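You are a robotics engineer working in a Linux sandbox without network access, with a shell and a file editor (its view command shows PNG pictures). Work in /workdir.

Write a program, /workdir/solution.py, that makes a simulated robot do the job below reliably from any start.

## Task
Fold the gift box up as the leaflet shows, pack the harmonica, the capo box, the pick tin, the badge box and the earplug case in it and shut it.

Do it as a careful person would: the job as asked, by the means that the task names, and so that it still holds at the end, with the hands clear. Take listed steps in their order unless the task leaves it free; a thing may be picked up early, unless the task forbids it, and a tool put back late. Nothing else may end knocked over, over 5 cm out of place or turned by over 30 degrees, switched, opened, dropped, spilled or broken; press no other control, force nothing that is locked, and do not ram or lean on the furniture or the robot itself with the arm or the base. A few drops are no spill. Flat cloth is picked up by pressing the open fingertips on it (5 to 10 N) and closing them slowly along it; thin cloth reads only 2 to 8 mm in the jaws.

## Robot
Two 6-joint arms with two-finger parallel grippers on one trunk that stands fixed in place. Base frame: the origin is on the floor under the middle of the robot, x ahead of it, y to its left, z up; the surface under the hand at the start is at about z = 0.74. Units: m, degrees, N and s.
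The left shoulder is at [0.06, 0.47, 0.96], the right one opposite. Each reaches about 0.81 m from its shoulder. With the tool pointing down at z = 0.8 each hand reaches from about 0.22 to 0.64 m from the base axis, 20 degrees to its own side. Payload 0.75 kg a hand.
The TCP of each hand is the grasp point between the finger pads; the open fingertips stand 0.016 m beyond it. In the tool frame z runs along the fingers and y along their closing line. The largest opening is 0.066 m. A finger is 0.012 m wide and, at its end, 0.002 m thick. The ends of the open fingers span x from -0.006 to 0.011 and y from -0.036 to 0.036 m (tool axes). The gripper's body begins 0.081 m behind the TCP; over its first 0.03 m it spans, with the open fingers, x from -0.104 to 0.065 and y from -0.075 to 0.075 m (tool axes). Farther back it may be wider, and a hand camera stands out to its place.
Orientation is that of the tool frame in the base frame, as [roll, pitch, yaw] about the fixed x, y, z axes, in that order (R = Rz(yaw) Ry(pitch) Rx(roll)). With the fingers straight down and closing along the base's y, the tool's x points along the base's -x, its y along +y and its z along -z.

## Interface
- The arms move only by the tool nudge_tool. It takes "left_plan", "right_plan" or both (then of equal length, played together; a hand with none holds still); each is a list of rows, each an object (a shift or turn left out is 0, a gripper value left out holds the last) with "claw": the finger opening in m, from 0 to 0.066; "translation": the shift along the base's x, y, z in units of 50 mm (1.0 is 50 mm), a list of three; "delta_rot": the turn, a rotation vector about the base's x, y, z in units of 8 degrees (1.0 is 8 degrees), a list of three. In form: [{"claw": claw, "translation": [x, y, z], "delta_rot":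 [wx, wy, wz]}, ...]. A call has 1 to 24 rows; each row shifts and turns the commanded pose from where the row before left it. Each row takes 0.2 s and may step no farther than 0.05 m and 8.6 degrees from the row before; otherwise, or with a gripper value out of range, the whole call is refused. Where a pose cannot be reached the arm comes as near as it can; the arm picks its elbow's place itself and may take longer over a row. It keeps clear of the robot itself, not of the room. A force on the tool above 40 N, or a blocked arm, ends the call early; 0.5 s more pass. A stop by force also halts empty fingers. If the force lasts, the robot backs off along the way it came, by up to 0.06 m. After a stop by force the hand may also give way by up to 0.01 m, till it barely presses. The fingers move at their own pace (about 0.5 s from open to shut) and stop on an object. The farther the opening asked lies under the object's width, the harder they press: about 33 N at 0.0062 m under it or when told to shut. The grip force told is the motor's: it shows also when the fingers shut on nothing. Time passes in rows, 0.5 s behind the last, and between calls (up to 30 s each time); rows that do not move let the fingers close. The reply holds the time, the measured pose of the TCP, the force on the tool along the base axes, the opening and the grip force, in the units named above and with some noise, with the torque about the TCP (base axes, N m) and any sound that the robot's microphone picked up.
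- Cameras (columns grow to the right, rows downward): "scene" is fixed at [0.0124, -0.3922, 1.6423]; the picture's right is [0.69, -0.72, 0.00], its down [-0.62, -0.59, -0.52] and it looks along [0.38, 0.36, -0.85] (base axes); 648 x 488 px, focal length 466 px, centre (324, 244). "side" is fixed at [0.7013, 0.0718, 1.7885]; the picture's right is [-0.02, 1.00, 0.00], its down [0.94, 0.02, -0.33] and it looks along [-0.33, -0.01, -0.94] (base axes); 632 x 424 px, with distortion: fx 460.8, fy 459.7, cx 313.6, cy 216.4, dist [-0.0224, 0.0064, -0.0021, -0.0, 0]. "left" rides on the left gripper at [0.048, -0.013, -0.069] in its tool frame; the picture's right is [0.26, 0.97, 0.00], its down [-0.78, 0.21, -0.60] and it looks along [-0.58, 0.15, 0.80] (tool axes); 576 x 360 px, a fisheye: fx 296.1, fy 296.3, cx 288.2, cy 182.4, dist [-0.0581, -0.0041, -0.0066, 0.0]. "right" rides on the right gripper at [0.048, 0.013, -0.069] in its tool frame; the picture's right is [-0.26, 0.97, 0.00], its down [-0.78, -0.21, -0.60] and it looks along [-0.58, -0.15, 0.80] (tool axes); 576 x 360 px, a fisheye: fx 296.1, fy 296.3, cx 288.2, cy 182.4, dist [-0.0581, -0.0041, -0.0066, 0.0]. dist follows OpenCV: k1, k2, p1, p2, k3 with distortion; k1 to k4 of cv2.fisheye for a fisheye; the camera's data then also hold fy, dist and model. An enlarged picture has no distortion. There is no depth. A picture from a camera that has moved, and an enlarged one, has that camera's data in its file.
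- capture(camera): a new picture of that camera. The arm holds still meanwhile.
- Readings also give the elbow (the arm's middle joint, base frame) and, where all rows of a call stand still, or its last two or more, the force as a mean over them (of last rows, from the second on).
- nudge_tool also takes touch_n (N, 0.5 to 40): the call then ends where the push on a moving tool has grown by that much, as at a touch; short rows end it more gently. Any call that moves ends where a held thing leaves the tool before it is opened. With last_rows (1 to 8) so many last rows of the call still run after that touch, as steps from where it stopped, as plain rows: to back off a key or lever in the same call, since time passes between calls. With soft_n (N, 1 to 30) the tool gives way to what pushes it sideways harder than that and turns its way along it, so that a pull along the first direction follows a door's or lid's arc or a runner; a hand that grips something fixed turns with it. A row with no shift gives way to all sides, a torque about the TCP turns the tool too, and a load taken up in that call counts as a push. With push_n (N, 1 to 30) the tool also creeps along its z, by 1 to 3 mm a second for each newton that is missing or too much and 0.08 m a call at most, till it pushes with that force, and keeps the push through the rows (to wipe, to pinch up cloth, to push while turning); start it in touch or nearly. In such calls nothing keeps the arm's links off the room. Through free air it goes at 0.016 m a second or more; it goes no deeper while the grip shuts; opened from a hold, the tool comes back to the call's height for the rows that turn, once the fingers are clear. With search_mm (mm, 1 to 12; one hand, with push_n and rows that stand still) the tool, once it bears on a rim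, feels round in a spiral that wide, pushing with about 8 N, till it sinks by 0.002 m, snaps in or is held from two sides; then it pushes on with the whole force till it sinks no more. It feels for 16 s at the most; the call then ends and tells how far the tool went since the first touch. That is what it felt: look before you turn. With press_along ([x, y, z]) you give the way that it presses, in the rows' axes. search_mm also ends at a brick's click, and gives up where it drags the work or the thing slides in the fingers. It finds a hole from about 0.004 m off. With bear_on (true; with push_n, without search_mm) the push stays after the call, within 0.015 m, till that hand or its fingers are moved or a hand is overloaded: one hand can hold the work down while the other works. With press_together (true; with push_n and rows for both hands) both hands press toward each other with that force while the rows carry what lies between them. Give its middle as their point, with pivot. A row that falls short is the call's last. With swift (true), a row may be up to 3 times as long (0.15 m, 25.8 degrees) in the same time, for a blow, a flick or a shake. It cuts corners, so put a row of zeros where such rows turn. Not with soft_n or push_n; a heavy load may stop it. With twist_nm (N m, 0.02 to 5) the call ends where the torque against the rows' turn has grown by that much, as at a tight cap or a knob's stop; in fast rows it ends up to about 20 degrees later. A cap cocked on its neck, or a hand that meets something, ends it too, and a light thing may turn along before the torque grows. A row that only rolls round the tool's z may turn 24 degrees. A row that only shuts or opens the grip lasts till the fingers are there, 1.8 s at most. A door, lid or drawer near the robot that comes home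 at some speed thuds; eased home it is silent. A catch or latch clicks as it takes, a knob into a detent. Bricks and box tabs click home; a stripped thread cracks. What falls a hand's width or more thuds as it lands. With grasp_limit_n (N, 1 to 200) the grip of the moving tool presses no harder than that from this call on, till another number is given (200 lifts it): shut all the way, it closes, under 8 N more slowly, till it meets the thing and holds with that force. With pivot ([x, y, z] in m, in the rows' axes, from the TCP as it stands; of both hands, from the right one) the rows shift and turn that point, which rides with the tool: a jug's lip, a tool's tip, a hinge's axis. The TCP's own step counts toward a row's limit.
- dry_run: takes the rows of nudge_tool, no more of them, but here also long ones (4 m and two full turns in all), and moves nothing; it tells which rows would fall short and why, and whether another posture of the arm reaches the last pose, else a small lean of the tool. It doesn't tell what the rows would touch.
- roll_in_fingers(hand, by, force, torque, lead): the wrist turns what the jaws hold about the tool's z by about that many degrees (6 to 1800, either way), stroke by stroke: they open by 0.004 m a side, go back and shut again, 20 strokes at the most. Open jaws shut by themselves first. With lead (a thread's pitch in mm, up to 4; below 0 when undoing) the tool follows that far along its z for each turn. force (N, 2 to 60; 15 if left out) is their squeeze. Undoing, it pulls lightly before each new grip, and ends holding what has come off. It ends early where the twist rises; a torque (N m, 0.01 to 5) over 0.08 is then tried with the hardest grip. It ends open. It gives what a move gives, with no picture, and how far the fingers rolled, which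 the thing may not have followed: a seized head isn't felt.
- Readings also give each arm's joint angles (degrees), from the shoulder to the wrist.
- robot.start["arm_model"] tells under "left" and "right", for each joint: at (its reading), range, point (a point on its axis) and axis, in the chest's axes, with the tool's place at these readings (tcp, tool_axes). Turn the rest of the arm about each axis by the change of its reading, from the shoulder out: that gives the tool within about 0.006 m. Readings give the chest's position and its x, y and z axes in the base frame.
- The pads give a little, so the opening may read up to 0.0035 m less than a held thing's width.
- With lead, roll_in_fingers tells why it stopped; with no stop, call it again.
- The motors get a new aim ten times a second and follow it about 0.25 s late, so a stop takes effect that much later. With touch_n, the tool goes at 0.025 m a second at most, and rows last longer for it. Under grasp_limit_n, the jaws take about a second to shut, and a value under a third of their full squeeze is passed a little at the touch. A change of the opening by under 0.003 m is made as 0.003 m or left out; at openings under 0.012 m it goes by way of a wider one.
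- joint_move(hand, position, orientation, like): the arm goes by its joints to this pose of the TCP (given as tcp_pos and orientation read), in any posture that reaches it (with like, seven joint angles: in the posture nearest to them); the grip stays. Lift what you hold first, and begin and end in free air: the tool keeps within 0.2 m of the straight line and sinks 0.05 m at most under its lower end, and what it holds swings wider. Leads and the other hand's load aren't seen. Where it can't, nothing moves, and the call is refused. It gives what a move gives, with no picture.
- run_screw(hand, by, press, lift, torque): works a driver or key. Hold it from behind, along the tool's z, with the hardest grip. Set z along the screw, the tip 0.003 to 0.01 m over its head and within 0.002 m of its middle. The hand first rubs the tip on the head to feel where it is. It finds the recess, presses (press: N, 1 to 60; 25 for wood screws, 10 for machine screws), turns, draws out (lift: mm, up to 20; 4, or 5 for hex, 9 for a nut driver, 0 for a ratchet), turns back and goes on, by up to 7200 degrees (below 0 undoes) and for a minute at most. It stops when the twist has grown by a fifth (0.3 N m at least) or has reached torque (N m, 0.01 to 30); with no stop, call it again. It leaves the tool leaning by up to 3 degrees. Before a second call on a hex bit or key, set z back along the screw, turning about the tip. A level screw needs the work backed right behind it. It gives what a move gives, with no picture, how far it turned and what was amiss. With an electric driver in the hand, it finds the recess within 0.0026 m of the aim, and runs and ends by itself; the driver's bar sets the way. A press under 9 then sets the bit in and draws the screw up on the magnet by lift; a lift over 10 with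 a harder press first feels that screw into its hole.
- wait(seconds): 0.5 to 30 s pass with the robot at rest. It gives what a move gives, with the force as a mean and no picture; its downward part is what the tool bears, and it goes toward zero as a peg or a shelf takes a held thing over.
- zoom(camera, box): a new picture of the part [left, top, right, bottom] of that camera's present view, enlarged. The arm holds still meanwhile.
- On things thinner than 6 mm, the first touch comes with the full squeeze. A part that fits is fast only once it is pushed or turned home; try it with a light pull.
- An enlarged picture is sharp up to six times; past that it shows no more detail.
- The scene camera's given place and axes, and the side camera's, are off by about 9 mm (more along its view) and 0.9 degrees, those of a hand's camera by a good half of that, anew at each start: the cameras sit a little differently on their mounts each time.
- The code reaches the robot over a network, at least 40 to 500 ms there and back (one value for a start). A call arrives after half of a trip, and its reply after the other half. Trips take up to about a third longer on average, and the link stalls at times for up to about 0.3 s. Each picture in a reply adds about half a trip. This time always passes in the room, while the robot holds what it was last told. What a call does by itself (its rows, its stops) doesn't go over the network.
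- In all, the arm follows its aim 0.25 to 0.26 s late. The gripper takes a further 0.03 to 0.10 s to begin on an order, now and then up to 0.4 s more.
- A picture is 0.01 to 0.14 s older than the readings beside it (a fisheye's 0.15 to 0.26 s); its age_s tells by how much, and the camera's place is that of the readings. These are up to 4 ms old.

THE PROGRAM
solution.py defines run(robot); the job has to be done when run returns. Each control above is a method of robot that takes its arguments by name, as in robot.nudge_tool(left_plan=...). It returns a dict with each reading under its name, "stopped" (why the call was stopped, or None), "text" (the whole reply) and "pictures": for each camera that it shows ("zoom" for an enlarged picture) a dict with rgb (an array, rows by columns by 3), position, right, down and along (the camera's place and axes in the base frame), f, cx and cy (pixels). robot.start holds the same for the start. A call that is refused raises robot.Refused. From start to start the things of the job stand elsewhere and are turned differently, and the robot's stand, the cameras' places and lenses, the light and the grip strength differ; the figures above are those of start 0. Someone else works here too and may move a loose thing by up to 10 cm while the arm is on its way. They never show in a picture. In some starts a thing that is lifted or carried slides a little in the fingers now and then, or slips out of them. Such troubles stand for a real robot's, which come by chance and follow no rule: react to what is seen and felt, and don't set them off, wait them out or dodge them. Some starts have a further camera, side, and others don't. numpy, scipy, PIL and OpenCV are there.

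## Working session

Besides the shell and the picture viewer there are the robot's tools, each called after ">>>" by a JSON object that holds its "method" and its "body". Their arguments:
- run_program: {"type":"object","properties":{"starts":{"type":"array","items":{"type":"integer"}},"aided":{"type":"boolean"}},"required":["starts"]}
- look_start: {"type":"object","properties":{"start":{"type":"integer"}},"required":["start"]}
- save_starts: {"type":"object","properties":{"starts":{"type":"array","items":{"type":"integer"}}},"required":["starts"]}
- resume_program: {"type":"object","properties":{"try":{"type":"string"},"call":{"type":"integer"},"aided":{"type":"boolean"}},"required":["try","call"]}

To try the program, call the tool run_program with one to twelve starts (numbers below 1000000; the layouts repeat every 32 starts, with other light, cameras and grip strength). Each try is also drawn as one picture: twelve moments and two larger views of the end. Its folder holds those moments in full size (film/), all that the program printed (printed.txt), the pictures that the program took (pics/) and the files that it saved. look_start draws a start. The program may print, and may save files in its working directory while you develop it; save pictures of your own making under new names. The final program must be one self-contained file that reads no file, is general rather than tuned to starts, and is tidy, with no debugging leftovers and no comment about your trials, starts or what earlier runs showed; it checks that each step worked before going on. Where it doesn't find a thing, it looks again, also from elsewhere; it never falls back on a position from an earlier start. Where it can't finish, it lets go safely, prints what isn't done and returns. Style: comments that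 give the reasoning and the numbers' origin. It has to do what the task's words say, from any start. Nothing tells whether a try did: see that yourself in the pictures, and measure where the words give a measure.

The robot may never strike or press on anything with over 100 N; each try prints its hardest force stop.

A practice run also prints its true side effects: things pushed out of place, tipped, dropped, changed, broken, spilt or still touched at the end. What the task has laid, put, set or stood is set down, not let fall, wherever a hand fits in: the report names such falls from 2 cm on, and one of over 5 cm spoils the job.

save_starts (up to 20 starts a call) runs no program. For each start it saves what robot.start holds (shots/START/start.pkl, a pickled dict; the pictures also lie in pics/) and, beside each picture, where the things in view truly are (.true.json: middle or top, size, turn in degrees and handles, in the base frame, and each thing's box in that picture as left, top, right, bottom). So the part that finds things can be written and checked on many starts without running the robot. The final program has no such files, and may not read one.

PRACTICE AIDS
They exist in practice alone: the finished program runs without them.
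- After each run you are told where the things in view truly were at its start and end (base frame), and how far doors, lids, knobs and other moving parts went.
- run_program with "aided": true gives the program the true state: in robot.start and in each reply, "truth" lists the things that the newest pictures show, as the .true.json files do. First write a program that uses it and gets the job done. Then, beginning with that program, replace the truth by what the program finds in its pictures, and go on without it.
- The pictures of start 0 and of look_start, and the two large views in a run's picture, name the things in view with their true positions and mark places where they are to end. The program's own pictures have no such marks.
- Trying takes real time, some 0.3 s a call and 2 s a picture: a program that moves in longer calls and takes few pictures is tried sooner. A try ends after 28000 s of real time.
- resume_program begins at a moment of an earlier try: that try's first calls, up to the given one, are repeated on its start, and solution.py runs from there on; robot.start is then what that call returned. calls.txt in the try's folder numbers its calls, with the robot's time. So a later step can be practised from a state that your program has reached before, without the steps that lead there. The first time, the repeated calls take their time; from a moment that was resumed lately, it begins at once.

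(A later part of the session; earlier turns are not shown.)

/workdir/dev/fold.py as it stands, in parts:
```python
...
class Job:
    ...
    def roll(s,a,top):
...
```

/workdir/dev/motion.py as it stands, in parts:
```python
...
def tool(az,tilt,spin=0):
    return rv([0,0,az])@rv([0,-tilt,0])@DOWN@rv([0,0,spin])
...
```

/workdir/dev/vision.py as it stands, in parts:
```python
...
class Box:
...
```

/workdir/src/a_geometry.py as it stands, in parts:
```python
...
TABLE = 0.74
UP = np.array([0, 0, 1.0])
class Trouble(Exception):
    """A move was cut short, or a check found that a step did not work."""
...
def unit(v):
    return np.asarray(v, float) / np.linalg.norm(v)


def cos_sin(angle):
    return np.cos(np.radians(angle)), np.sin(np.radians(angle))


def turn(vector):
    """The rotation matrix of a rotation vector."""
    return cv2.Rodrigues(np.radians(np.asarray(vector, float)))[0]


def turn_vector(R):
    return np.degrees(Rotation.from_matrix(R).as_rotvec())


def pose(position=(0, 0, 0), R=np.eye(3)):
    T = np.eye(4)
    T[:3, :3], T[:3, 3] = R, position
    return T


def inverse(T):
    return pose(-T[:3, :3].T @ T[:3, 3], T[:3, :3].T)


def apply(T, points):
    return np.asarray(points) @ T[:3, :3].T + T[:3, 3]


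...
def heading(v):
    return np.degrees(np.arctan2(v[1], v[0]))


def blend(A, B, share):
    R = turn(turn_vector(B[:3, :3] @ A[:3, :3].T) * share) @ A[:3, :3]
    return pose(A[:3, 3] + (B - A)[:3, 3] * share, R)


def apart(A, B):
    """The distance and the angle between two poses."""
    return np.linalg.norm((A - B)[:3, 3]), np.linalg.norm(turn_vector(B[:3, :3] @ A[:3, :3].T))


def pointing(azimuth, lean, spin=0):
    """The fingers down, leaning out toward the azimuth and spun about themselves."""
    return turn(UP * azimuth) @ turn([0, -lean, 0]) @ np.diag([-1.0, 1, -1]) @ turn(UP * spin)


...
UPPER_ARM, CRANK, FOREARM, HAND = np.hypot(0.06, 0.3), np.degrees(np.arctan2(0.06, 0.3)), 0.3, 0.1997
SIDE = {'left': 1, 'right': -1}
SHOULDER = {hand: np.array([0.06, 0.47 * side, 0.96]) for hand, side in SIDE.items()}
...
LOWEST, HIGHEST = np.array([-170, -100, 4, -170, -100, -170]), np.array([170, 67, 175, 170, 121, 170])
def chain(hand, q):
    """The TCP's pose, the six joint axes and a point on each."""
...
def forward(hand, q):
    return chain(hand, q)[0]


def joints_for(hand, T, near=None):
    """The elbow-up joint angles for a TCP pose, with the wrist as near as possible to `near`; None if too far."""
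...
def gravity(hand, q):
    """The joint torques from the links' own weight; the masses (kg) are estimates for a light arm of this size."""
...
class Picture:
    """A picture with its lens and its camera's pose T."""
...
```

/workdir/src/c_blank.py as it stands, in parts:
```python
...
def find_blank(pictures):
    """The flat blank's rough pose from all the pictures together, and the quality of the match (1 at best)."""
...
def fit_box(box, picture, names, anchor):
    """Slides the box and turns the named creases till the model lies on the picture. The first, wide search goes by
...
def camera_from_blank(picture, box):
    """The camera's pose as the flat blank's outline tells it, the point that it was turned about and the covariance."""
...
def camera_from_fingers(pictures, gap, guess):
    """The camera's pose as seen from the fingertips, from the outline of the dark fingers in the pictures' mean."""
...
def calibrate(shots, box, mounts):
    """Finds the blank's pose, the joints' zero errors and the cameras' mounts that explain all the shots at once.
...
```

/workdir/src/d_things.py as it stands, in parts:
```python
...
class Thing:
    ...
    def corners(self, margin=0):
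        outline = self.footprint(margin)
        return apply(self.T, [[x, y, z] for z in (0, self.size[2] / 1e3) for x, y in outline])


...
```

```bash
cd /workdir; cat > src/b_motion.py <<'E'
# ------------------------------------------------------------------------------------------------------------ motion

OPEN = 66  # mm
TIPS = 0.016  # the fingertips' distance beyond the TCP
EASY_STRETCH = 0.56  # with the wrist farther from the shoulder, joint friction reads nearly as the 40 N force stop

# How each soft joint trails its command, from its readings at rest: degrees per N m of the arm's weight, degrees of
# play, and degrees per N m of a push at the tool. The first two are only first guesses and are learnt on the way.
SAG = np.array([0, 0.17, 0.08, 0.9, 0.5, 0])
PLAY = np.array([0.21, 1.1, 0.54, 0.12, 0.37, 0.26])
GIVE = np.array([0.33, 0.17, 0.17, 0.7, 0.7, 3.0])

# Points on the gripper's rail, its two cameras and its motor, in tool axes from the fingertips (mm).
BODY = np.array([point for xs, ys, zs in [((-22, 22), range(-75, 76, 25), (-97, -127)),
                                          ((-104, -75, -45), (-22, 22), (-104, -151)),
                                          ((40, 65), (-30, 0, 30), (-78, -116)),
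                                          ((-35, 35), (-35, 35), (-150, -186))] for point in product(xs, ys, zs)]) / 1e3


class Arm:
    """An arm's readings and calibration, and the commands that bring its fingertips where they are wanted."""

    def __init__(self, hand, start):
        self.hand = hand
        self.read(start)
        self.zero = np.zeros(6)  # the joints' zero errors
        self.tool = pose(UP * TIPS)  # the point midway between the fingertips, from the TCP
        self.camera = inverse(self.reading) @ Picture(start['pictures'][hand]).T
        self.aim = self.q.copy()  # the joint readings that the last move aimed at
        self.ordered = self.q - SAG * gravity(hand, self.q)
        self.command = forward(hand, self.ordered)
        self.way = np.zeros(6)  # the side of its play that each joint lies on, -1 to 1
        self.lag = np.stack([np.zeros(6), SAG, -PLAY], 1)
        self.doubt = np.array([np.diag([0.3, 0.3 * sag, 0.3 * play]) ** 2 for sag, play in zip(SAG, PLAY)])
        self.leftover = np.zeros((3, 6))
        self.force, self.contact = np.zeros(3), np.zeros(3)  # the push that is kept up, and where on the tool

    def read(self, reply):
        told = np.delete(reply[self.hand + '_joint angles'], 2)
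        self.reading = pose(reply[self.hand + '_tcp_pos'],
                            Rotation.from_euler('xyz', reply[self.hand + '_orientation'], degrees=True).as_matrix())
        q = joints_for(self.hand, self.reading, told)  # the pose is told more finely than the angles
        self.q = told if q is None or abs(q - told).max() > 0.6 else q
        self.gap = reply[self.hand + '_finger_gap'] * 1e3

    def restart(self):
        """After a stop the robot's commanded pose is the measured one."""
        self.command, self.ordered, self.aim, self.force = self.reading, self.q.copy(), self.q.copy(), np.zeros(3)

    def at(self, q):
        return forward(self.hand, q + self.zero) @ self.tool

    def now(self):
        return self.at(self.q)

    def goal(self):
        return self.at(self.aim)

    def stretch(self, T):
        return np.linalg.norm(apply(T @ inverse(self.tool), -UP * HAND) - SHOULDER[self.hand])

    def joints(self, T, near=None):
        q = joints_for(self.hand, T @ inverse(self.tool), None if near is None else near + self.zero)
        return q - self.zero if q is not None and ((q - self.zero > LOWEST) & (q - self.zero < HIGHEST)).all() else None

    def solve(self, T, near=None):
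        q = self.joints(T, near)
        if q is None:
            raise Trouble(f'the {self.hand} hand cannot reach {T[:3, 3].round(3)}')
        return q

    def line(self, goals, step=0.03, angle=7, start=None):
        """A joint path along straight lines through the goals."""
        path = [self.aim if start is None else start]
        for goal in goals:
            T = self.at(path[-1])
            count = max(1, int(np.ceil(max(np.divide(apart(T, goal), (step, angle))) - 1e-6)))
            for i in range(count):
                path.append(self.solve(blend(T, goal, (i + 1) / count), path[-1]))
        return path[1:]

    def swing(self, goal, step=0.04, start=None):
        """A joint path that takes the tips straight to the goal and lets the wrist turn the way its limits allow."""
        start, end = self.aim if start is None else start, self.solve(goal)
        poses = [self.at(q) for q in np.linspace(start, end, 9)]
        count = 8 * max(max(np.divide(apart(a, b), (step, 7.5))) for a, b in zip(poses, poses[1:]))
        count = int(max(count, abs(end - start).max() / 12)) + 1
        path = []
        for share in np.arange(1, count + 1) / count:
            q = start + (end - start) * share
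            T = pose(poses[0][:3, 3] + (goal - poses[0])[:3, 3] * share, self.at(q)[:3, :3])
            straight = self.joints(T, q)
            path.append(q if straight is None or abs(straight - q).max() > 40 else straight)
        return path

    def route(self, goal, height, step=0.04):
        """A joint path up to this height over the table, across and down to the goal."""
        def raised(T):
            return pose(UP * max(TABLE + height - T[2, 3], 0)) @ T

        path = [self.aim] + self.line([raised(self.goal())], 0.75 * step)[:99 * (self.goal()[2, 3] < TABLE + height)]
        path += self.swing(raised(goal), step, path[-1])
        return path[1:] + self.line([goal], 0.75 * step, start=path[-1])[:99 * (goal[2, 3] < TABLE + height)]

    def causes(self, q):
        return np.stack([np.ones(6), gravity(self.hand, q), self.way], 1)

    def order(self, q, force):
        """Aims at the readings q: orders the joints beyond them by their lag and by what the push will bend them."""
        self.way, self.aim = np.clip(self.way + (q - self.aim) / 0.12, -1, 1), q
        if force[2] < -5:
            self.way[1] = 1  # a push down takes up the shoulder's play
        _, axes, points = chain(self.hand, q)
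        load = (axes * np.cross(apply(self.at(q), self.contact) - points, force)).sum(1)
        error, way, where = self.leftover  # what the model missed at the last stop still holds near there
        near = np.exp(-(((q - where) / [15, 15, 15, 50, 50, 50]) ** 2).sum()) * np.clip(way * self.way, 0, 1)
        self.ordered = q - (self.lag * self.causes(q)).sum(1) - error * near + GIVE * load
        return forward(self.hand, self.ordered)

    def learn(self):
        """Updates each joint's lag by recursive least squares from where it came to rest in free air."""
        causes = self.causes(self.q)
        for j, error in enumerate(self.q - self.ordered - (self.lag * causes).sum(1)):
            self.doubt[j][0, 0] += 0.01 ** 2
            gain = self.doubt[j] @ causes[j] / (causes[j] @ self.doubt[j] @ causes[j] + 0.25 ** 2)
            self.lag[j] += gain * error
            self.doubt[j] -= np.outer(gain, causes[j] @ self.doubt[j])
        self.leftover = np.array([self.q - self.ordered - (self.lag * causes).sum(1), self.way, self.q])


class Rig:
    """Both arms, and the calls to the robot."""

    def __init__(self, robot):
        self.robot = robot
        self.arms = {hand: Arm(hand, robot.start) for hand in SIDE}
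        self.clicks = 0

    def call(self, name, **arguments):
        try:
            reply = getattr(self.robot, name)(**arguments)
        except self.robot.Refused as refusal:
            for arm in self.arms.values():
                arm.aim = arm.q.copy()
            raise Trouble(str(refusal)) from None
        if 'left_tcp_pos' in reply:
            for arm in self.arms.values():
                arm.read(reply)
        self.clicks += sum(line.count('click') for line in reply['text'].split('\n') if line.startswith('heard'))
        if reply.get('stopped'):
            # A stop resets both hands' commands, so a hand that was only holding the box has to press anew.
            holding = {arm: (arm.aim, arm.force) for hand, arm in self.arms.items() if arm.force.any()
                       and f'({hand} hand)' not in reply['stopped'] and hand + '_plan' not in arguments}
            for arm in self.arms.values():
                arm.restart()
            for arm, (q, force) in holding.items():
                self.play({arm: [q] * 3}, force={arm: force})
        return reply

    def play(self, paths, claw=None, force=None, free=False, **options):
        """Plays joint paths together. `claw` gives openings in mm (one, or one a row) and `force` the push that is to
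        have built up by the end. After a move through free air the arms learn their lag."""
        count = max(map(len, paths.values()))
        paths = {arm: np.array([arm.aim, *path]) for arm, path in paths.items()}
        forces = {arm: np.linspace(arm.force, (force or {}).get(arm, arm.force), count + 1) for arm in paths}
        plans = {arm: [] for arm in paths}
        for i in range(1, count + 1):
            goals = {}
            for arm, path in paths.items():
                q = np.array([np.interp(i / count, np.linspace(0, 1, len(path)), joint) for joint in path.T])
                arm.force = forces[arm][i]
                goals[arm] = arm.order(q, arm.force)
            split = int(max(max(np.divide(apart(arm.command, T), (0.049, 8.4))) for arm, T in goals.items())) + 1
            for arm, T in goals.items():
                row = {'translation': ((T - arm.command)[:3, 3] / 0.05 / split).tolist(),
                       'delta_rot': (turn_vector(T[:3, :3] @ arm.command[:3, :3].T) / 8 / split).tolist()}
                opening = (claw or {}).get(arm)
                if opening is not None:
                    row['claw'] = float(np.clip(opening[i - 1] if np.ndim(opening) else opening, 0, OPEN) / 1e3)
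                plans[arm] += [row] * split
                arm.command = T
        for i in range(0, max(map(len, plans.values())), 24):
            reply = self.call('nudge_tool', **{arm.hand + '_plan': plan[i:i + 24] for arm, plan in plans.items()},
                              **options)
            if reply['stopped'] or 'out of reach' in reply['text']:
                for arm in paths:
                    arm.restart()
                raise Trouble(reply['stopped'] or 'a pose is out of reach')
        for arm in paths:
            if free and not arm.force.any():
                arm.learn()

    def move(self, arm, path, claw=None, force=None, free=False):
        self.play({arm: path}, {arm: claw}, None if force is None else {arm: force}, free)

    def line(self, arm, *goals, step=0.03, angle=7, **more):
        self.move(arm, arm.line(goals, step, angle), **more)

    def push(self, arm, newtons, rows=3):
        """Presses down where the hand is."""
        self.move(arm, [arm.aim] * rows, force=-newtons * UP)

    def settle(self, arm):
        """Takes up what is left of the lag after a move through free air."""
        for _ in range(2):
            if apart(arm.now(), arm.goal())[0] > 0.0015:
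                short = arm.aim - arm.q
                arm.way = np.where(abs(short) > 0.15, np.sign(short), arm.way)
                self.move(arm, [arm.aim], free=True)

    def claw(self, arm, opening, limit=200):
        row = {'claw': float(np.clip(opening, 0, OPEN) / 1e3)}
        self.call('nudge_tool', **{arm.hand + '_plan': [row]}, grasp_limit_n=limit)

    def wait(self, seconds):
        self.call('wait', seconds=seconds)

    def capture(self, camera):
        return Picture(self.call('capture', camera=camera)['pictures'][camera])

    def view(self, arm):
        """A hand camera's picture with its calibrated pose. The picture is up to 0.26 s old, hence the pause."""
        self.wait(0.5)
        if not arm.force.any():
            arm.learn()
        picture = self.capture(arm.hand)
        picture.T = forward(arm.hand, arm.q + arm.zero) @ arm.camera
        return picture


E
cat > src/e_bench.py <<'E'
# ---------------------------------------------------------------------------------------------- working on the box

DOWN, AWAY, TO_LID, TO_FRONT = (0, 0, -1), (1, 0, 0), (0, 1, 0), (0, -1, 0)


class Bench(Rig):
    """What all the steps share: where the box is, moves in its axes, looking at it, holding it and sliding it."""

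    def __init__(self, robot):
        super().__init__(robot)
        self.box = self.front = self.rear = None  # the hands on the side of the front wall and of the lid

    def vector(self, v):
        return self.box.T[:3, :3] @ np.asarray(v, float)

    def point(self, place):
        return apply(self.box.T, np.asarray(place) / 1e3)

    def local(self, point):
        return apply(inverse(self.box.T), point) * 1e3

    def tips(self, place, along, top, finger=None, gap=0):
        """The tool's pose with the tips at a place on the box, the fingers along a direction and the tool's -x (which
        its camera looks toward) near `top`. With `finger`, it is the finger on that side that is at the place."""
        z, x = unit(self.vector(along)), -self.vector(top)
        x = unit(x - z * (x @ z))
        y = np.cross(z, x)
        offset = 0 if finger is None else np.sign(y @ self.vector(finger)) * gap / 2e3
        return pose(self.point(place) - y * offset, np.array([x, y, z]).T)

    def outward(self, arm, place, lean):
        """A direction for the fingers that leans the wrist back toward its shoulder, which spares the arm's reach."""
        c, s = cos_sin(lean)
        return unit((place - self.local(SHOULDER[arm.hand])) * [1, 1, 0]) * s - UP * c

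    def headroom(self, start, end):
        """The height at which the tips clear the box, and the things on the table, between two poses."""
        points = np.concatenate(self.box.corners())
        a, b = start[:2, 3], end[:2, 3]
        points = np.concatenate([points, (points + np.roll(points, 1, 0)) / 2])
        share = np.clip((points[:, :2] - a) @ (b - a) / ((b - a) @ (b - a) + 1e-9), 0, 1)
        aside = np.linalg.norm(points[:, :2] - a - share[:, None] * (b - a), axis=1)
        # The fingers, with what they hold, keep within 0.08 m of the line; the gripper's body is 0.06 m higher.
        heights = points[:, 2] - TABLE - np.where(aside < 0.08, 0, np.where(aside < 0.15, 0.06, 1))
        return max(heights.max(), 0.02) + 0.03

    def go(self, arm, goal, claw=None, height=0.12):
        if claw is not None and abs(arm.gap - claw) > 2:
            self.claw(arm, claw)
        self.move(arm, arm.route(goal, max(height, self.headroom(arm.goal(), goal))), free=True)

    def parked(self, arm):
        side = SIDE[arm.hand]
        return pose([0.27, 0.40 * side, 0.98], pointing(-18 * side, 0))

    def park(self, *arms):
        self.play({arm: arm.route(self.parked(arm), 0.24) for arm in arms}, {arm: OPEN for arm in arms}, free=True)

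    def rise(self, arm, by=0.03):
        """Stops pressing and goes straight up."""
        self.line(arm, pose(UP * by) @ arm.goal(), step=0.01, force=np.zeros(3))

    def back_off(self, arm):
        """Frees a hand wherever it is: it eases its push, lets go and draws back along its fingers, then up."""
        for action in (lambda: self.push(arm, 0, 2), lambda: arm.gap > 1.2 and self.claw(arm, arm.gap + 22),
                       lambda: self.line(arm, arm.goal() @ pose(-UP * 0.03), step=0.01), lambda: self.rise(arm, 0.05)):
            try:
                action()
            except Trouble:
                continue

    def attempt(self, what, arm, action, done, tries=3):
        """Repeats the action till the check passes."""
        for _ in range(tries):
            try:
                action()
            except Trouble as trouble:
                print(f'{what}: {trouble}')
                self.back_off(arm)
            if done():
                return
            print(f'{what}: not done yet')
        raise Trouble(f'could not {what}')

    def locate(self, arm, *names):
        """Corrects the box's pose and the named creases from where the hand is; tells whether the picture fitted."""
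        box, share = fit_box(self.box, self.view(arm), names, arm.now()[:3, 3])
        if share > 0.6:
            self.box = box
        return share > 0.6

    def look(self, arm, y, *names, height=130):
        """Looks at the box from over its middle line, and from higher up and aside if that picture does not fit."""
        top = TO_LID if arm is self.front else TO_FRONT
        for place in np.array([(0, y, height), (-50, y - 40 * top[1], height + 60), (20, y - 70 * top[1], height + 90)]):
            leans = (self.tips(place, self.outward(arm, place, lean), top) for lean in range(0, 41, 5))
            self.go(arm, next((T for T in leans if arm.stretch(T) < EASY_STRETCH - 0.02), self.parked(arm)), OPEN)
            if self.locate(arm, *names):
                return
        raise Trouble('lost sight of the box')

    def hold(self, arm, place, along, newtons):
        """Presses the box on the table with the shut fingertips."""
        if arm.force.any():
            self.rise(arm, 0.02)
        self.go(arm, self.tips(place + UP * 12, along, AWAY), claw=0)
        self.line(arm, self.tips(place + UP * 2, along, AWAY), step=0.005)
        arm.contact = np.zeros(3)
        self.push(arm, newtons)

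    def slide(self, arm, target, spot, *names):
        """Brings the box to a pose. Open fingertips pressed on the card grip it better than the table does."""
        def drag():
            start = self.box.T
            halfway = Box(blend(start, target, 0.5))
            azimuth = heading(apply(halfway.T, np.divide(spot, 1e3)) - SHOULDER[arm.hand])
            for lean in range(0, 40, 5):
                held = inverse(halfway.T) @ pose(apply(halfway.T, (spot + UP * 2) / 1e3), pointing(azimuth, lean))
                if max(arm.stretch(T @ held) for T in (start, target)) < EASY_STRETCH - 0.02:
                    break
            self.go(arm, pose(UP * 0.01) @ start @ held, OPEN)
            self.line(arm, start @ held, step=0.005)
            arm.contact = np.zeros(3)
            self.push(arm, 8)
            # The table's friction, about half of the push, would bend the arm back by a centimetre.
            way = (target @ held - start @ held)[:3, 3]
            pull = 4 * way / max(np.linalg.norm(way), 0.02) - 8 * UP
            path = arm.line([blend(start, target, share) @ held for share in (0.25, 0.5, 0.75, 1)], 0.008, 2.5)
            self.move(arm, path[:2], force=pull)
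            self.move(arm, path[2:] + [path[-1]])
            self.move(arm, [arm.aim] * 2, force=-6 * UP)
            self.rise(arm, 0.02)
            self.box.T = target

        def there():
            distance, angle = apart(self.box.T, target)
            return distance < 0.014 and angle < 3.5

        if not there():
            self.attempt('slide the box', arm, drag, lambda: self.look(arm, 130 * np.sign(
                self.local(SHOULDER[arm.hand])[1]), *names) or there())

    # ---- finding the blank and calibrating on it

    def find_box(self):
        """Finds the flat blank; a true match scores over 0.55."""
        cameras = list(self.robot.start['pictures'])
        pictures = [Picture(self.robot.start['pictures'][name]) for name in cameras]
        for arm in (None, *self.arms.values()):
            if arm:
                self.park(*self.arms.values())
                self.move(arm, arm.swing(pose([0.3, 0.12 * SIDE[arm.hand], 1.03], pointing(0, 0))), free=True)
                self.wait(0.5)
                pictures = [self.capture(name) for name in cameras]
            self.box, quality = find_blank(pictures)
            if quality > 0.5:
                hands = [self.arms['right'], self.arms['left']]
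                self.front, self.rear = hands if self.box.T[1, 1] > 0 else hands[::-1]
                return
        raise Trouble('the flat box is not to be seen')

    def calibrate_arms(self):
        """The readings are out by millimetres and degrees, more than the folds allow. Each hand photographs the blank
        from poses that vary all its joints; its own fingers in those pictures tell where their tips are."""
        reference, shots = Box(self.box.T), []
        told = {hand: arm.camera for hand, arm in self.arms.items()}
        middle = self.point((0, 65, 0))
        self.park(*self.arms.values())
        for hand, arm in self.arms.items():
            side, pictures, count = SIDE[hand], [], len(shots)
            # from the blank's middle: x, y toward the arm, height; lean, sideways lean, spin. The last four are spares.
            for dx, dy, z, lean, aside, spin in (
                    (-0.03, 0.22, 0.19, 0, 0, 0), (-0.05, 0.10, 0.12, 10, 0, -70), (0.03, 0.12, 0.08, 15, 0, 80),
                    (-0.02, 0.10, 0.08, 15, 25, 20), (-0.08, 0.04, 0.08, 15, -25, -20), (-0.12, 0.16, 0.06, -8, 0, 10),
                    (0.0, 0.08, 0.12, 25, 0, -120), (-0.06, 0.15, 0.14, 5, 15, -30), (-0.1, 0.1, 0.1, 10, -15, 50),
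                    (-0.02, 0.14, 0.16, 10, 0, 110), (-0.08, 0.18, 0.12, 0, 0, 30)):
                if len(pictures) >= 7 and len(shots) - count >= 6:
                    break
                place = np.array([np.clip(middle[0] + dx, 0.27, 0.46), middle[1] + dy * side, TABLE + z])
                facing = turn(UP * heading(place - SHOULDER[hand])) @ turn([aside * side, 0, 0])
                poses = (pose(place, facing @ pointing(0, lean + more, spin * side)) for more in range(0, 45, 5))
                goal = next((T for T in poses if arm.stretch(T) < 0.58 and arm.joints(T) is not None), None)
                if goal is None:
                    continue
                self.move(arm, arm.swing(goal), free=True)
                pictures.append(self.view(arm))
                pictures[-1].T = reference.T @ inverse(self.box.T) @ pictures[-1].T
                if shot := camera_from_blank(pictures[-1], reference):
                    shots.append((hand, arm.q, *shot))
                    self.box.T, found = calibrate(shots, reference, told)
                    for other in self.arms.values():
                        other.zero, other.camera = found[other.hand]
            self.park(arm)
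            # The fingertips' middle lies 4 mm along the tool's x from the TCP.
            camera, share = camera_from_fingers(pictures, arm.gap, pose([-0.004, 0, -TIPS]) @ told[hand])
            if len(shots) - count < 4 or share < 0.5:
                raise Trouble(f'could not calibrate the {hand} arm')
            arm.sight = camera
        for arm in self.arms.values():
            arm.tool = arm.camera @ inverse(arm.sight)


E
python3 - <<'E'
s=open('/workdir/src/e_bench.py').read()
s=s.replace("reference, shots = Box(self.box.T), []","reference, shots, from_tips = Box(self.box.T), [], {}")
s=s.replace("            camera, share = camera_from_fingers(","            from_tips[hand], share = camera_from_fingers(").replace("            arm.sight = camera\n        for arm in self.arms.values():\n            arm.tool = arm.camera @ inverse(arm.sight)","        for hand, arm in self.arms.items():\n            arm.tool = arm.camera @ inverse(from_tips[hand])")
open('/workdir/src/e_bench.py','w').write(s)
s=open('/workdir/src/a_geometry.py').read()
open('/workdir/src/a_geometry.py','w').write(s)
E
```

```text
(no output)
```

```bash
cd /workdir; ls -la . src dev; cat src/a_geometry.py
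```

```text
.:
total 88
drwxr-xr-x  9 agent agent  4096 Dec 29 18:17 .
drwxr-xr-x 22 root  root   4096 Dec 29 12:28 ..
drwxr-xr-x  2 agent agent  4096 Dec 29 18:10 dev
-rwxr-xr-x  1 agent agent   124 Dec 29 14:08 mk.sh
-rw-r--r--  1 agent agent   643 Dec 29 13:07 mont.py
drwxr-xr-x  2 agent agent  4096 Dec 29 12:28 pics
drwxr-xr-x 58 agent agent  4096 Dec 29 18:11 runs
drwxr-xr-x 34 agent agent  4096 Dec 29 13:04 shots
-rw-r--r--  1 agent agent 37159 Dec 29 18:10 solution.py
drwxr-xr-x  2 agent agent  4096 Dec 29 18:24 src
drwxr-xr-x  3 agent agent  4096 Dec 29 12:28 start0
-rwxr-xr-x  1 agent agent   147 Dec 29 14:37 t.sh
drwxr-xr-x  2 agent agent  4096 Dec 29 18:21 tmp

dev:
total 164
drwxr-xr-x 2 agent agent  4096 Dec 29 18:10 .
drwxr-xr-x 9 agent agent  4096 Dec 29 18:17 ..
-rw-r--r-- 1 agent agent  2052 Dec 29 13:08 base.py
-rw-r--r-- 1 agent agent  4537 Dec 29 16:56 calib.py
-rw-r--r-- 1 agent agent   762 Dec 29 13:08 e1.py
-rw-r--r-- 1 agent agent  1410 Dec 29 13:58 e10.py
-rw-r--r-- 1 agent agent   535 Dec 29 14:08 e11.py
-rw-r--r-- 1 agent agent  1008 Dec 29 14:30 e12.py
-rw-r--r-- 1 agent agent   795 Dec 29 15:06 e13.py
-rw-r--r-- 1 agent agent  1259 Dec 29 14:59 e14.py
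-rw-r--r-- 1 agent agent   191 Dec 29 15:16 e15.py
-rw-r--r-- 1 agent agent   583 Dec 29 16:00 e16.py
-rw-r--r-- 1 agent agent   629 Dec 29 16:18 e17.py
-rw-r--r-- 1 agent agent   930 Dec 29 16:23 e18.py
-rw-r--r-- 1 agent agent   598 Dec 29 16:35 e19.py
-rw-r--r-- 1 agent agent   860 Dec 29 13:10 e2.py
-rw-r--r-- 1 agent agent  1085 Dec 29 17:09 e20.py
-rw-r--r-- 1 agent agent   416 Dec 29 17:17 e21.py
-rw-r--r-- 1 agent agent   863 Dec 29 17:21 e22.py
-rw-r--r-- 1 agent agent  1957 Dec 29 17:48 e23.py
-rw-r--r-- 1 agent agent  1474 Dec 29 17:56 e24.py
-rw-r--r-- 1 agent agent   466 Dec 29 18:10 e25.py
-rw-r--r-- 1 agent agent  1333 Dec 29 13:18 e3.py
-rw-r--r-- 1 agent agent   602 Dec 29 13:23 e4.py
-rw-r--r-- 1 agent agent  1140 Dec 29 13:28 e5.py
-rw-r--r-- 1 agent agent  1264 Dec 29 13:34 e6.py
-rw-r--r-- 1 agent agent  1571 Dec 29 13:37 e7.py
-rw-r--r-- 1 agent agent  1083 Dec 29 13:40 e8.py
-rw-r--r-- 1 agent agent  1442 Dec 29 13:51 e9.py
-rw-r--r-- 1 agent agent 11850 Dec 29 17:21 fold.py
-rw-r--r-- 1 agent agent  3495 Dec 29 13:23 geom.py
-rw-r--r-- 1 agent agent  1644 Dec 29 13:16 kin.py
-rw-r--r-- 1 agent agent  3602 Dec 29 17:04 mock.py
-rw-r--r-- 1 agent agent  7387 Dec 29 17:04 motion.py
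-rw-r--r-- 1 agent agent  1721 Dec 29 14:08 shape.py
-rw-r--r-- 1 agent agent  7780 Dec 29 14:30 vision.py

src:
total 72
drwxr-xr-x 2 agent agent  4096 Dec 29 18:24 .
drwxr-xr-x 9 agent agent  4096 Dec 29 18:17 ..
-rw-r--r-- 1 agent agent 10632 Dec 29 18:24 a_geometry.py
-rw-r--r-- 1 agent agent 11900 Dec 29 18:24 b_motion.py
-rw-r--r-- 1 agent agent 16470 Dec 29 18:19 c_blank.py
-rw-r--r-- 1 agent agent  4137 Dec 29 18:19 d_things.py
-rw-r--r-- 1 agent agent 10659 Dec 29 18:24 e_bench.py
"""Folds a roll-end gift box, packs five things into it and shuts it.

The hand cameras do all the measuring. The flat blank serves as their calibration target, and a hinged model of it is
fitted to the pictures before and after each fold. Card springs back, so every crease that has to stay by itself is
bent well past its angle. One hand holds the light box down while the other folds.

Poses are 4x4 matrices in metres and angles are in degrees. Places on the box are in millimetres in the box's own axes:
the origin is under the middle of its floor, +y points to the lid, +x away from the robot and +z up.
"""
from itertools import product

import cv2
import numpy as np
from scipy.optimize import least_squares
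from scipy.spatial.transform import Rotation

TABLE = 0.74
UP = np.array([0, 0, 1.0])


class Trouble(Exception):
    """A move was cut short, or a check found that a step did not work."""


# ---------------------------------------------------------------------------------------------------------- geometry

def unit(v):
    return np.asarray(v, float) / np.linalg.norm(v)


def cos_sin(angle):
    return np.cos(np.radians(angle)), np.sin(np.radians(angle))


def turn(vector):
    """The rotation matrix of a rotation vector."""
    return cv2.Rodrigues(np.radians(np.asarray(vector, float)))[0]


def turn_vector(R):
    return np.degrees(Rotation.from_matrix(R).as_rotvec())


def pose(position=(0, 0, 0), R=np.eye(3)):
    T = np.eye(4)
    T[:3, :3], T[:3, 3] = R, position
    return T


def inverse(T):
    return pose(-T[:3, :3].T @ T[:3, 3], T[:3, :3].T)


def apply(T, points):
    return np.asarray(points) @ T[:3, :3].T + T[:3, 3]


def about(point, vector):
    """A turn about an axis through the point."""
    R = turn(vector)
    return pose(np.asarray(point) - R @ point, R)


def on_table(x, y, yaw):
    return pose((x, y, TABLE), turn(UP * yaw))


def heading(v):
    return np.degrees(np.arctan2(v[1], v[0]))


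def blend(A, B, share):
    R = turn(turn_vector(B[:3, :3] @ A[:3, :3].T) * share) @ A[:3, :3]
    return pose(A[:3, 3] + (B - A)[:3, 3] * share, R)


def apart(A, B):
    """The distance and the angle between two poses."""
    return np.linalg.norm((A - B)[:3, 3]), np.linalg.norm(turn_vector(B[:3, :3] @ A[:3, :3].T))


def pointing(azimuth, lean, spin=0):
    """The fingers down, leaning out toward the azimuth and spun about themselves."""
    return turn(UP * azimuth) @ turn([0, -lean, 0]) @ np.diag([-1.0, 1, -1]) @ turn(UP * spin)


# -------------------------------------------------------------------------------------------------------- kinematics

# The links are those of robot.start["arm_model"]: the upper arm is 0.3 m with a 0.06 m offset at the elbow.
UPPER_ARM, CRANK, FOREARM, HAND = np.hypot(0.06, 0.3), np.degrees(np.arctan2(0.06, 0.3)), 0.3, 0.1997
SIDE = {'left': 1, 'right': -1}
SHOULDER = {hand: np.array([0.06, 0.47 * side, 0.96]) for hand, side in SIDE.items()}
SENSE = {'left': np.array([-1, 1, 1, -1, 1, -1.0]), 'right': np.ones(6)}
LOWEST, HIGHEST = np.array([-170, -100, 4, -170, -100, -170]), np.array([170, 67, 175, 170, 121, 170])


def chain(hand, q):
    """The TCP's pose, the six joint axes and a point on each."""
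    a = q * SENSE[hand]
    shoulder, waist = SHOULDER[hand], turn(UP * a[0])
    elbow = shoulder + waist @ turn([0, a[1] + CRANK, 0])[:, 2] * UPPER_ARM
    forearm = waist @ turn([0, a[1] + a[2], 0])
    wrist = elbow + forearm[:, 2] * FOREARM
    rolled = forearm @ turn(UP * a[3])
    R = rolled @ turn([0, a[4], 0]) @ turn(UP * a[5])
    axes = np.array([UP, waist[:, 1], waist[:, 1], forearm[:, 2], rolled[:, 1], R[:, 2]]) * SENSE[hand][:, None]
    return pose(wrist + R[:, 2] * HAND, R), axes, np.array([shoulder, shoulder, elbow, wrist, wrist, wrist])


def forward(hand, q):
    return chain(hand, q)[0]


def joints_for(hand, T, near=None):
    """The elbow-up joint angles for a TCP pose, with the wrist as near as possible to `near`; None if too far."""
    wrist = T[:3, 3] - T[:3, 2] * HAND - SHOULDER[hand]
    d = np.linalg.norm(wrist)
    if d > UPPER_ARM + FOREARM - 1e-4:
        return None
    rise, inner, elbow = np.degrees(np.arccos([wrist[2] / d,
                                               (UPPER_ARM ** 2 + d * d - FOREARM ** 2) / (2 * UPPER_ARM * d),
                                               (UPPER_ARM ** 2 + FOREARM ** 2 - d * d) / (2 * UPPER_ARM * FOREARM)]))
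    a = [heading(wrist), rise - inner - CRANK, 180 - elbow + CRANK]
    M = (turn(UP * a[0]) @ turn([0, a[1] + a[2], 0])).T @ T[:3, :3]
    a += [heading(M[:, 2]), np.degrees(np.arccos(np.clip(M[2, 2], -1, 1))), heading([-M[2, 0], M[2, 1]])]
    q = np.array(a) * SENSE[hand]
    if near is None:
        return q
    flipped = q * [1, 1, 1, 1, -1, 1] + [0, 0, 0, 180, 0, 180]
    return min((near + (c - near + 180) % 360 - 180 for c in (q, flipped)), key=lambda c: abs(c - near).sum())


def gravity(hand, q):
    """The joint torques from the links' own weight; the masses (kg) are estimates for a light arm of this size."""
    T, axes, at = chain(hand, q)
    links = [(1, 0.79, at[1] + (at[2] - at[1]) * 0.7), (2, 0.32, at[2] + (at[4] - at[2]) * 0.35),
             (3, 0.41, at[2] + (at[4] - at[2]) * 0.85), (4, 0.12, apply(T, [0, 0, -0.155])),
             (5, 0.85, apply(T, [-0.02, 0, -0.1]))]
    return sum((axes * np.cross(middle - at, -9.81 * mass * UP)).sum(1) * (np.arange(6) <= last)
               for last, mass, middle in links)


# ----------------------------------------------------------------------------------------------------------- pictures

class Picture:
    """A picture with its lens and its camera's pose T."""

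    def __init__(self, data):
        self.rgb = data['rgb']
        axes = np.array([data['right'], data['down'], data['along']]).T
        self.T = pose(data['position'], Rotation.from_matrix(axes).as_matrix())
        self.focal = np.array([data['f'], data.get('fy', data['f'])])
        self.centre = np.array([data['cx'], data['cy']])
        self.k = np.array(data.get('dist', np.zeros(5)), float)
        self.fisheye = data.get('model') == 'fisheye'
        self.smooth = cv2.GaussianBlur(self.rgb.astype('f'), (0, 0), 0.8)
        self.colour = colours(self.smooth)

    def spread(self, angle):
        k, a2 = self.k, angle * angle
        return 1 + a2 * (k[0] + a2 * (k[1] + a2 * (k[2] + a2 * k[3])))

    def project(self, points, T=None):
        Q = apply(inverse(self.T if T is None else T), points)
        if self.fisheye:
            r = np.hypot(Q[..., 0], Q[..., 1]) + 1e-12
            angle = np.minimum(np.arctan2(r, Q[..., 2]), 1.35)
            return Q[..., :2] * (angle * self.spread(angle) / r)[..., None] * self.focal + self.centre
        # The fixed cameras only give a first guess, so their slight distortion is left out.
        return Q[..., :2] / np.maximum(Q[..., 2:], 1e-3) * self.focal + self.centre

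    def rays(self, pixels, T=None):
        """The directions, in the base's axes, in which pixels of a hand camera look."""
        m = (pixels - self.centre) / self.focal
        angle = r = np.linalg.norm(m, axis=-1, keepdims=True) + 1e-12
        for _ in range(12):
            angle = np.minimum(r / self.spread(angle), 1.35)
        return np.concatenate([m * np.sin(angle) / r, np.cos(angle)], -1) @ (self.T if T is None else T)[:3, :3].T

    def sample(self, layer, pixels):
        pixels = pixels.astype('f')
        return cv2.remap(layer.astype('f'), pixels[..., 0], pixels[..., 1], cv2.INTER_LINEAR)


def colours(image):
    """Masks of the colours that matter. They are told from the table's wood by the logarithms of red over green and
    blue over green, which shade and a camera's colour cast leave alone. The bounds lie midway between the materials:
    card (0.7, 0.2), orange (0.4, -0.45), yellow (0, -0.8), green (-0.5, 0.05), blue (-0.4, 0.6), steel (-0.1, 0.27)."""
    red, green, blue = np.log(image + 6).transpose(2, 0, 1)
    a, b = red - green, blue - green
    woody = (a > 0.03) & (a < 0.32) & (b > -0.55) & (b < -0.21) & (green > 4.1)
    wood = [np.median(c[woody]) for c in (a, b, green)] if woody.sum() > 500 else (0.18, -0.37, 5.0)
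    a, b, dark = a - wood[0], b - wood[1], np.log(image.max(2) + 6) < wood[2] - 0.95
    found = {'card': (a > 0.42) & (b > -0.08), 'orange': (a > 0.25) & (b < -0.15),
             'yellow': (abs(a) < 0.2) & (b < -0.3), 'green': (a < -0.2) & (b < -0.9 * a), 'blue': (a < -0.1) & (b > 0.38),
             'pale': (a > -0.22) & (a < 0.02) & (b > 0.13) & (b < 0.4), 'wood': np.hypot(a - 0.01, b) < 0.1,
             'brass': (a > 0.04) & (a < 0.35) & (a - b > 0.17) & (b < 0)}
    return {'dark': dark, **{name: mask & ~dark for name, mask in found.items()}}


GRID = 0.002  # the cell of the maps of the table, which cover the arms' whole reach on it
CELLS = np.stack(np.meshgrid(np.arange(0.1, 0.86, GRID), np.arange(-0.7, 0.7, GRID), indexing='ij'), -1)


def from_above(picture, layer, height=0.0):
    """A layer of the picture as a map of the plane at this height over the table."""
    points = np.dstack([CELLS, np.full(CELLS.shape[:2], TABLE + height)])
    return picture.sample(layer, picture.project(points))


def best_match(evidence, polygons, yaws, rim):
    """Where on a map the polygons have the most evidence inside and the least in a rim round them: score, x, y, yaw."""
    half = int(np.linalg.norm(np.concatenate(polygons), axis=1).max() / GRID) + rim + 1
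    best = (-np.inf, 0, 0, 0)
    for yaw in yaws:
        inside = np.zeros((2 * half + 1,) * 2, np.uint8)
        for polygon in polygons:
            cv2.fillPoly(inside, [np.round(polygon @ turn(UP * yaw)[:2, :2].T / GRID + half).astype('i')[:, ::-1]], 1)
        around = cv2.dilate(inside, np.ones((2 * rim + 1,) * 2, np.uint8)) - inside
        kernel = (inside / inside.sum() - around / around.sum()) / 2
        score = cv2.filter2D(evidence, -1, kernel.astype('f'), borderType=cv2.BORDER_CONSTANT)
        cell = np.unravel_index(score.argmax(), score.shape)
        best = max(best, (score[cell], *CELLS[cell], yaw))
    return best


def climb(score, x, steps):
    """Maximises a score that is not smooth by trying steps up and down each variable, halving them three times."""
    x, best = np.array(x, float), score(np.array(x, float))
    for scale in (1, 1 / 2, 1 / 4, 1 / 8):
        for _ in range(8):
            before = best
            for step in np.r_[np.diag(steps), -np.diag(steps)] * scale:
                if (value := score(x + step)) > best:
                    x, best = x + step, value
            if best == before:
                break
    return x, best
```

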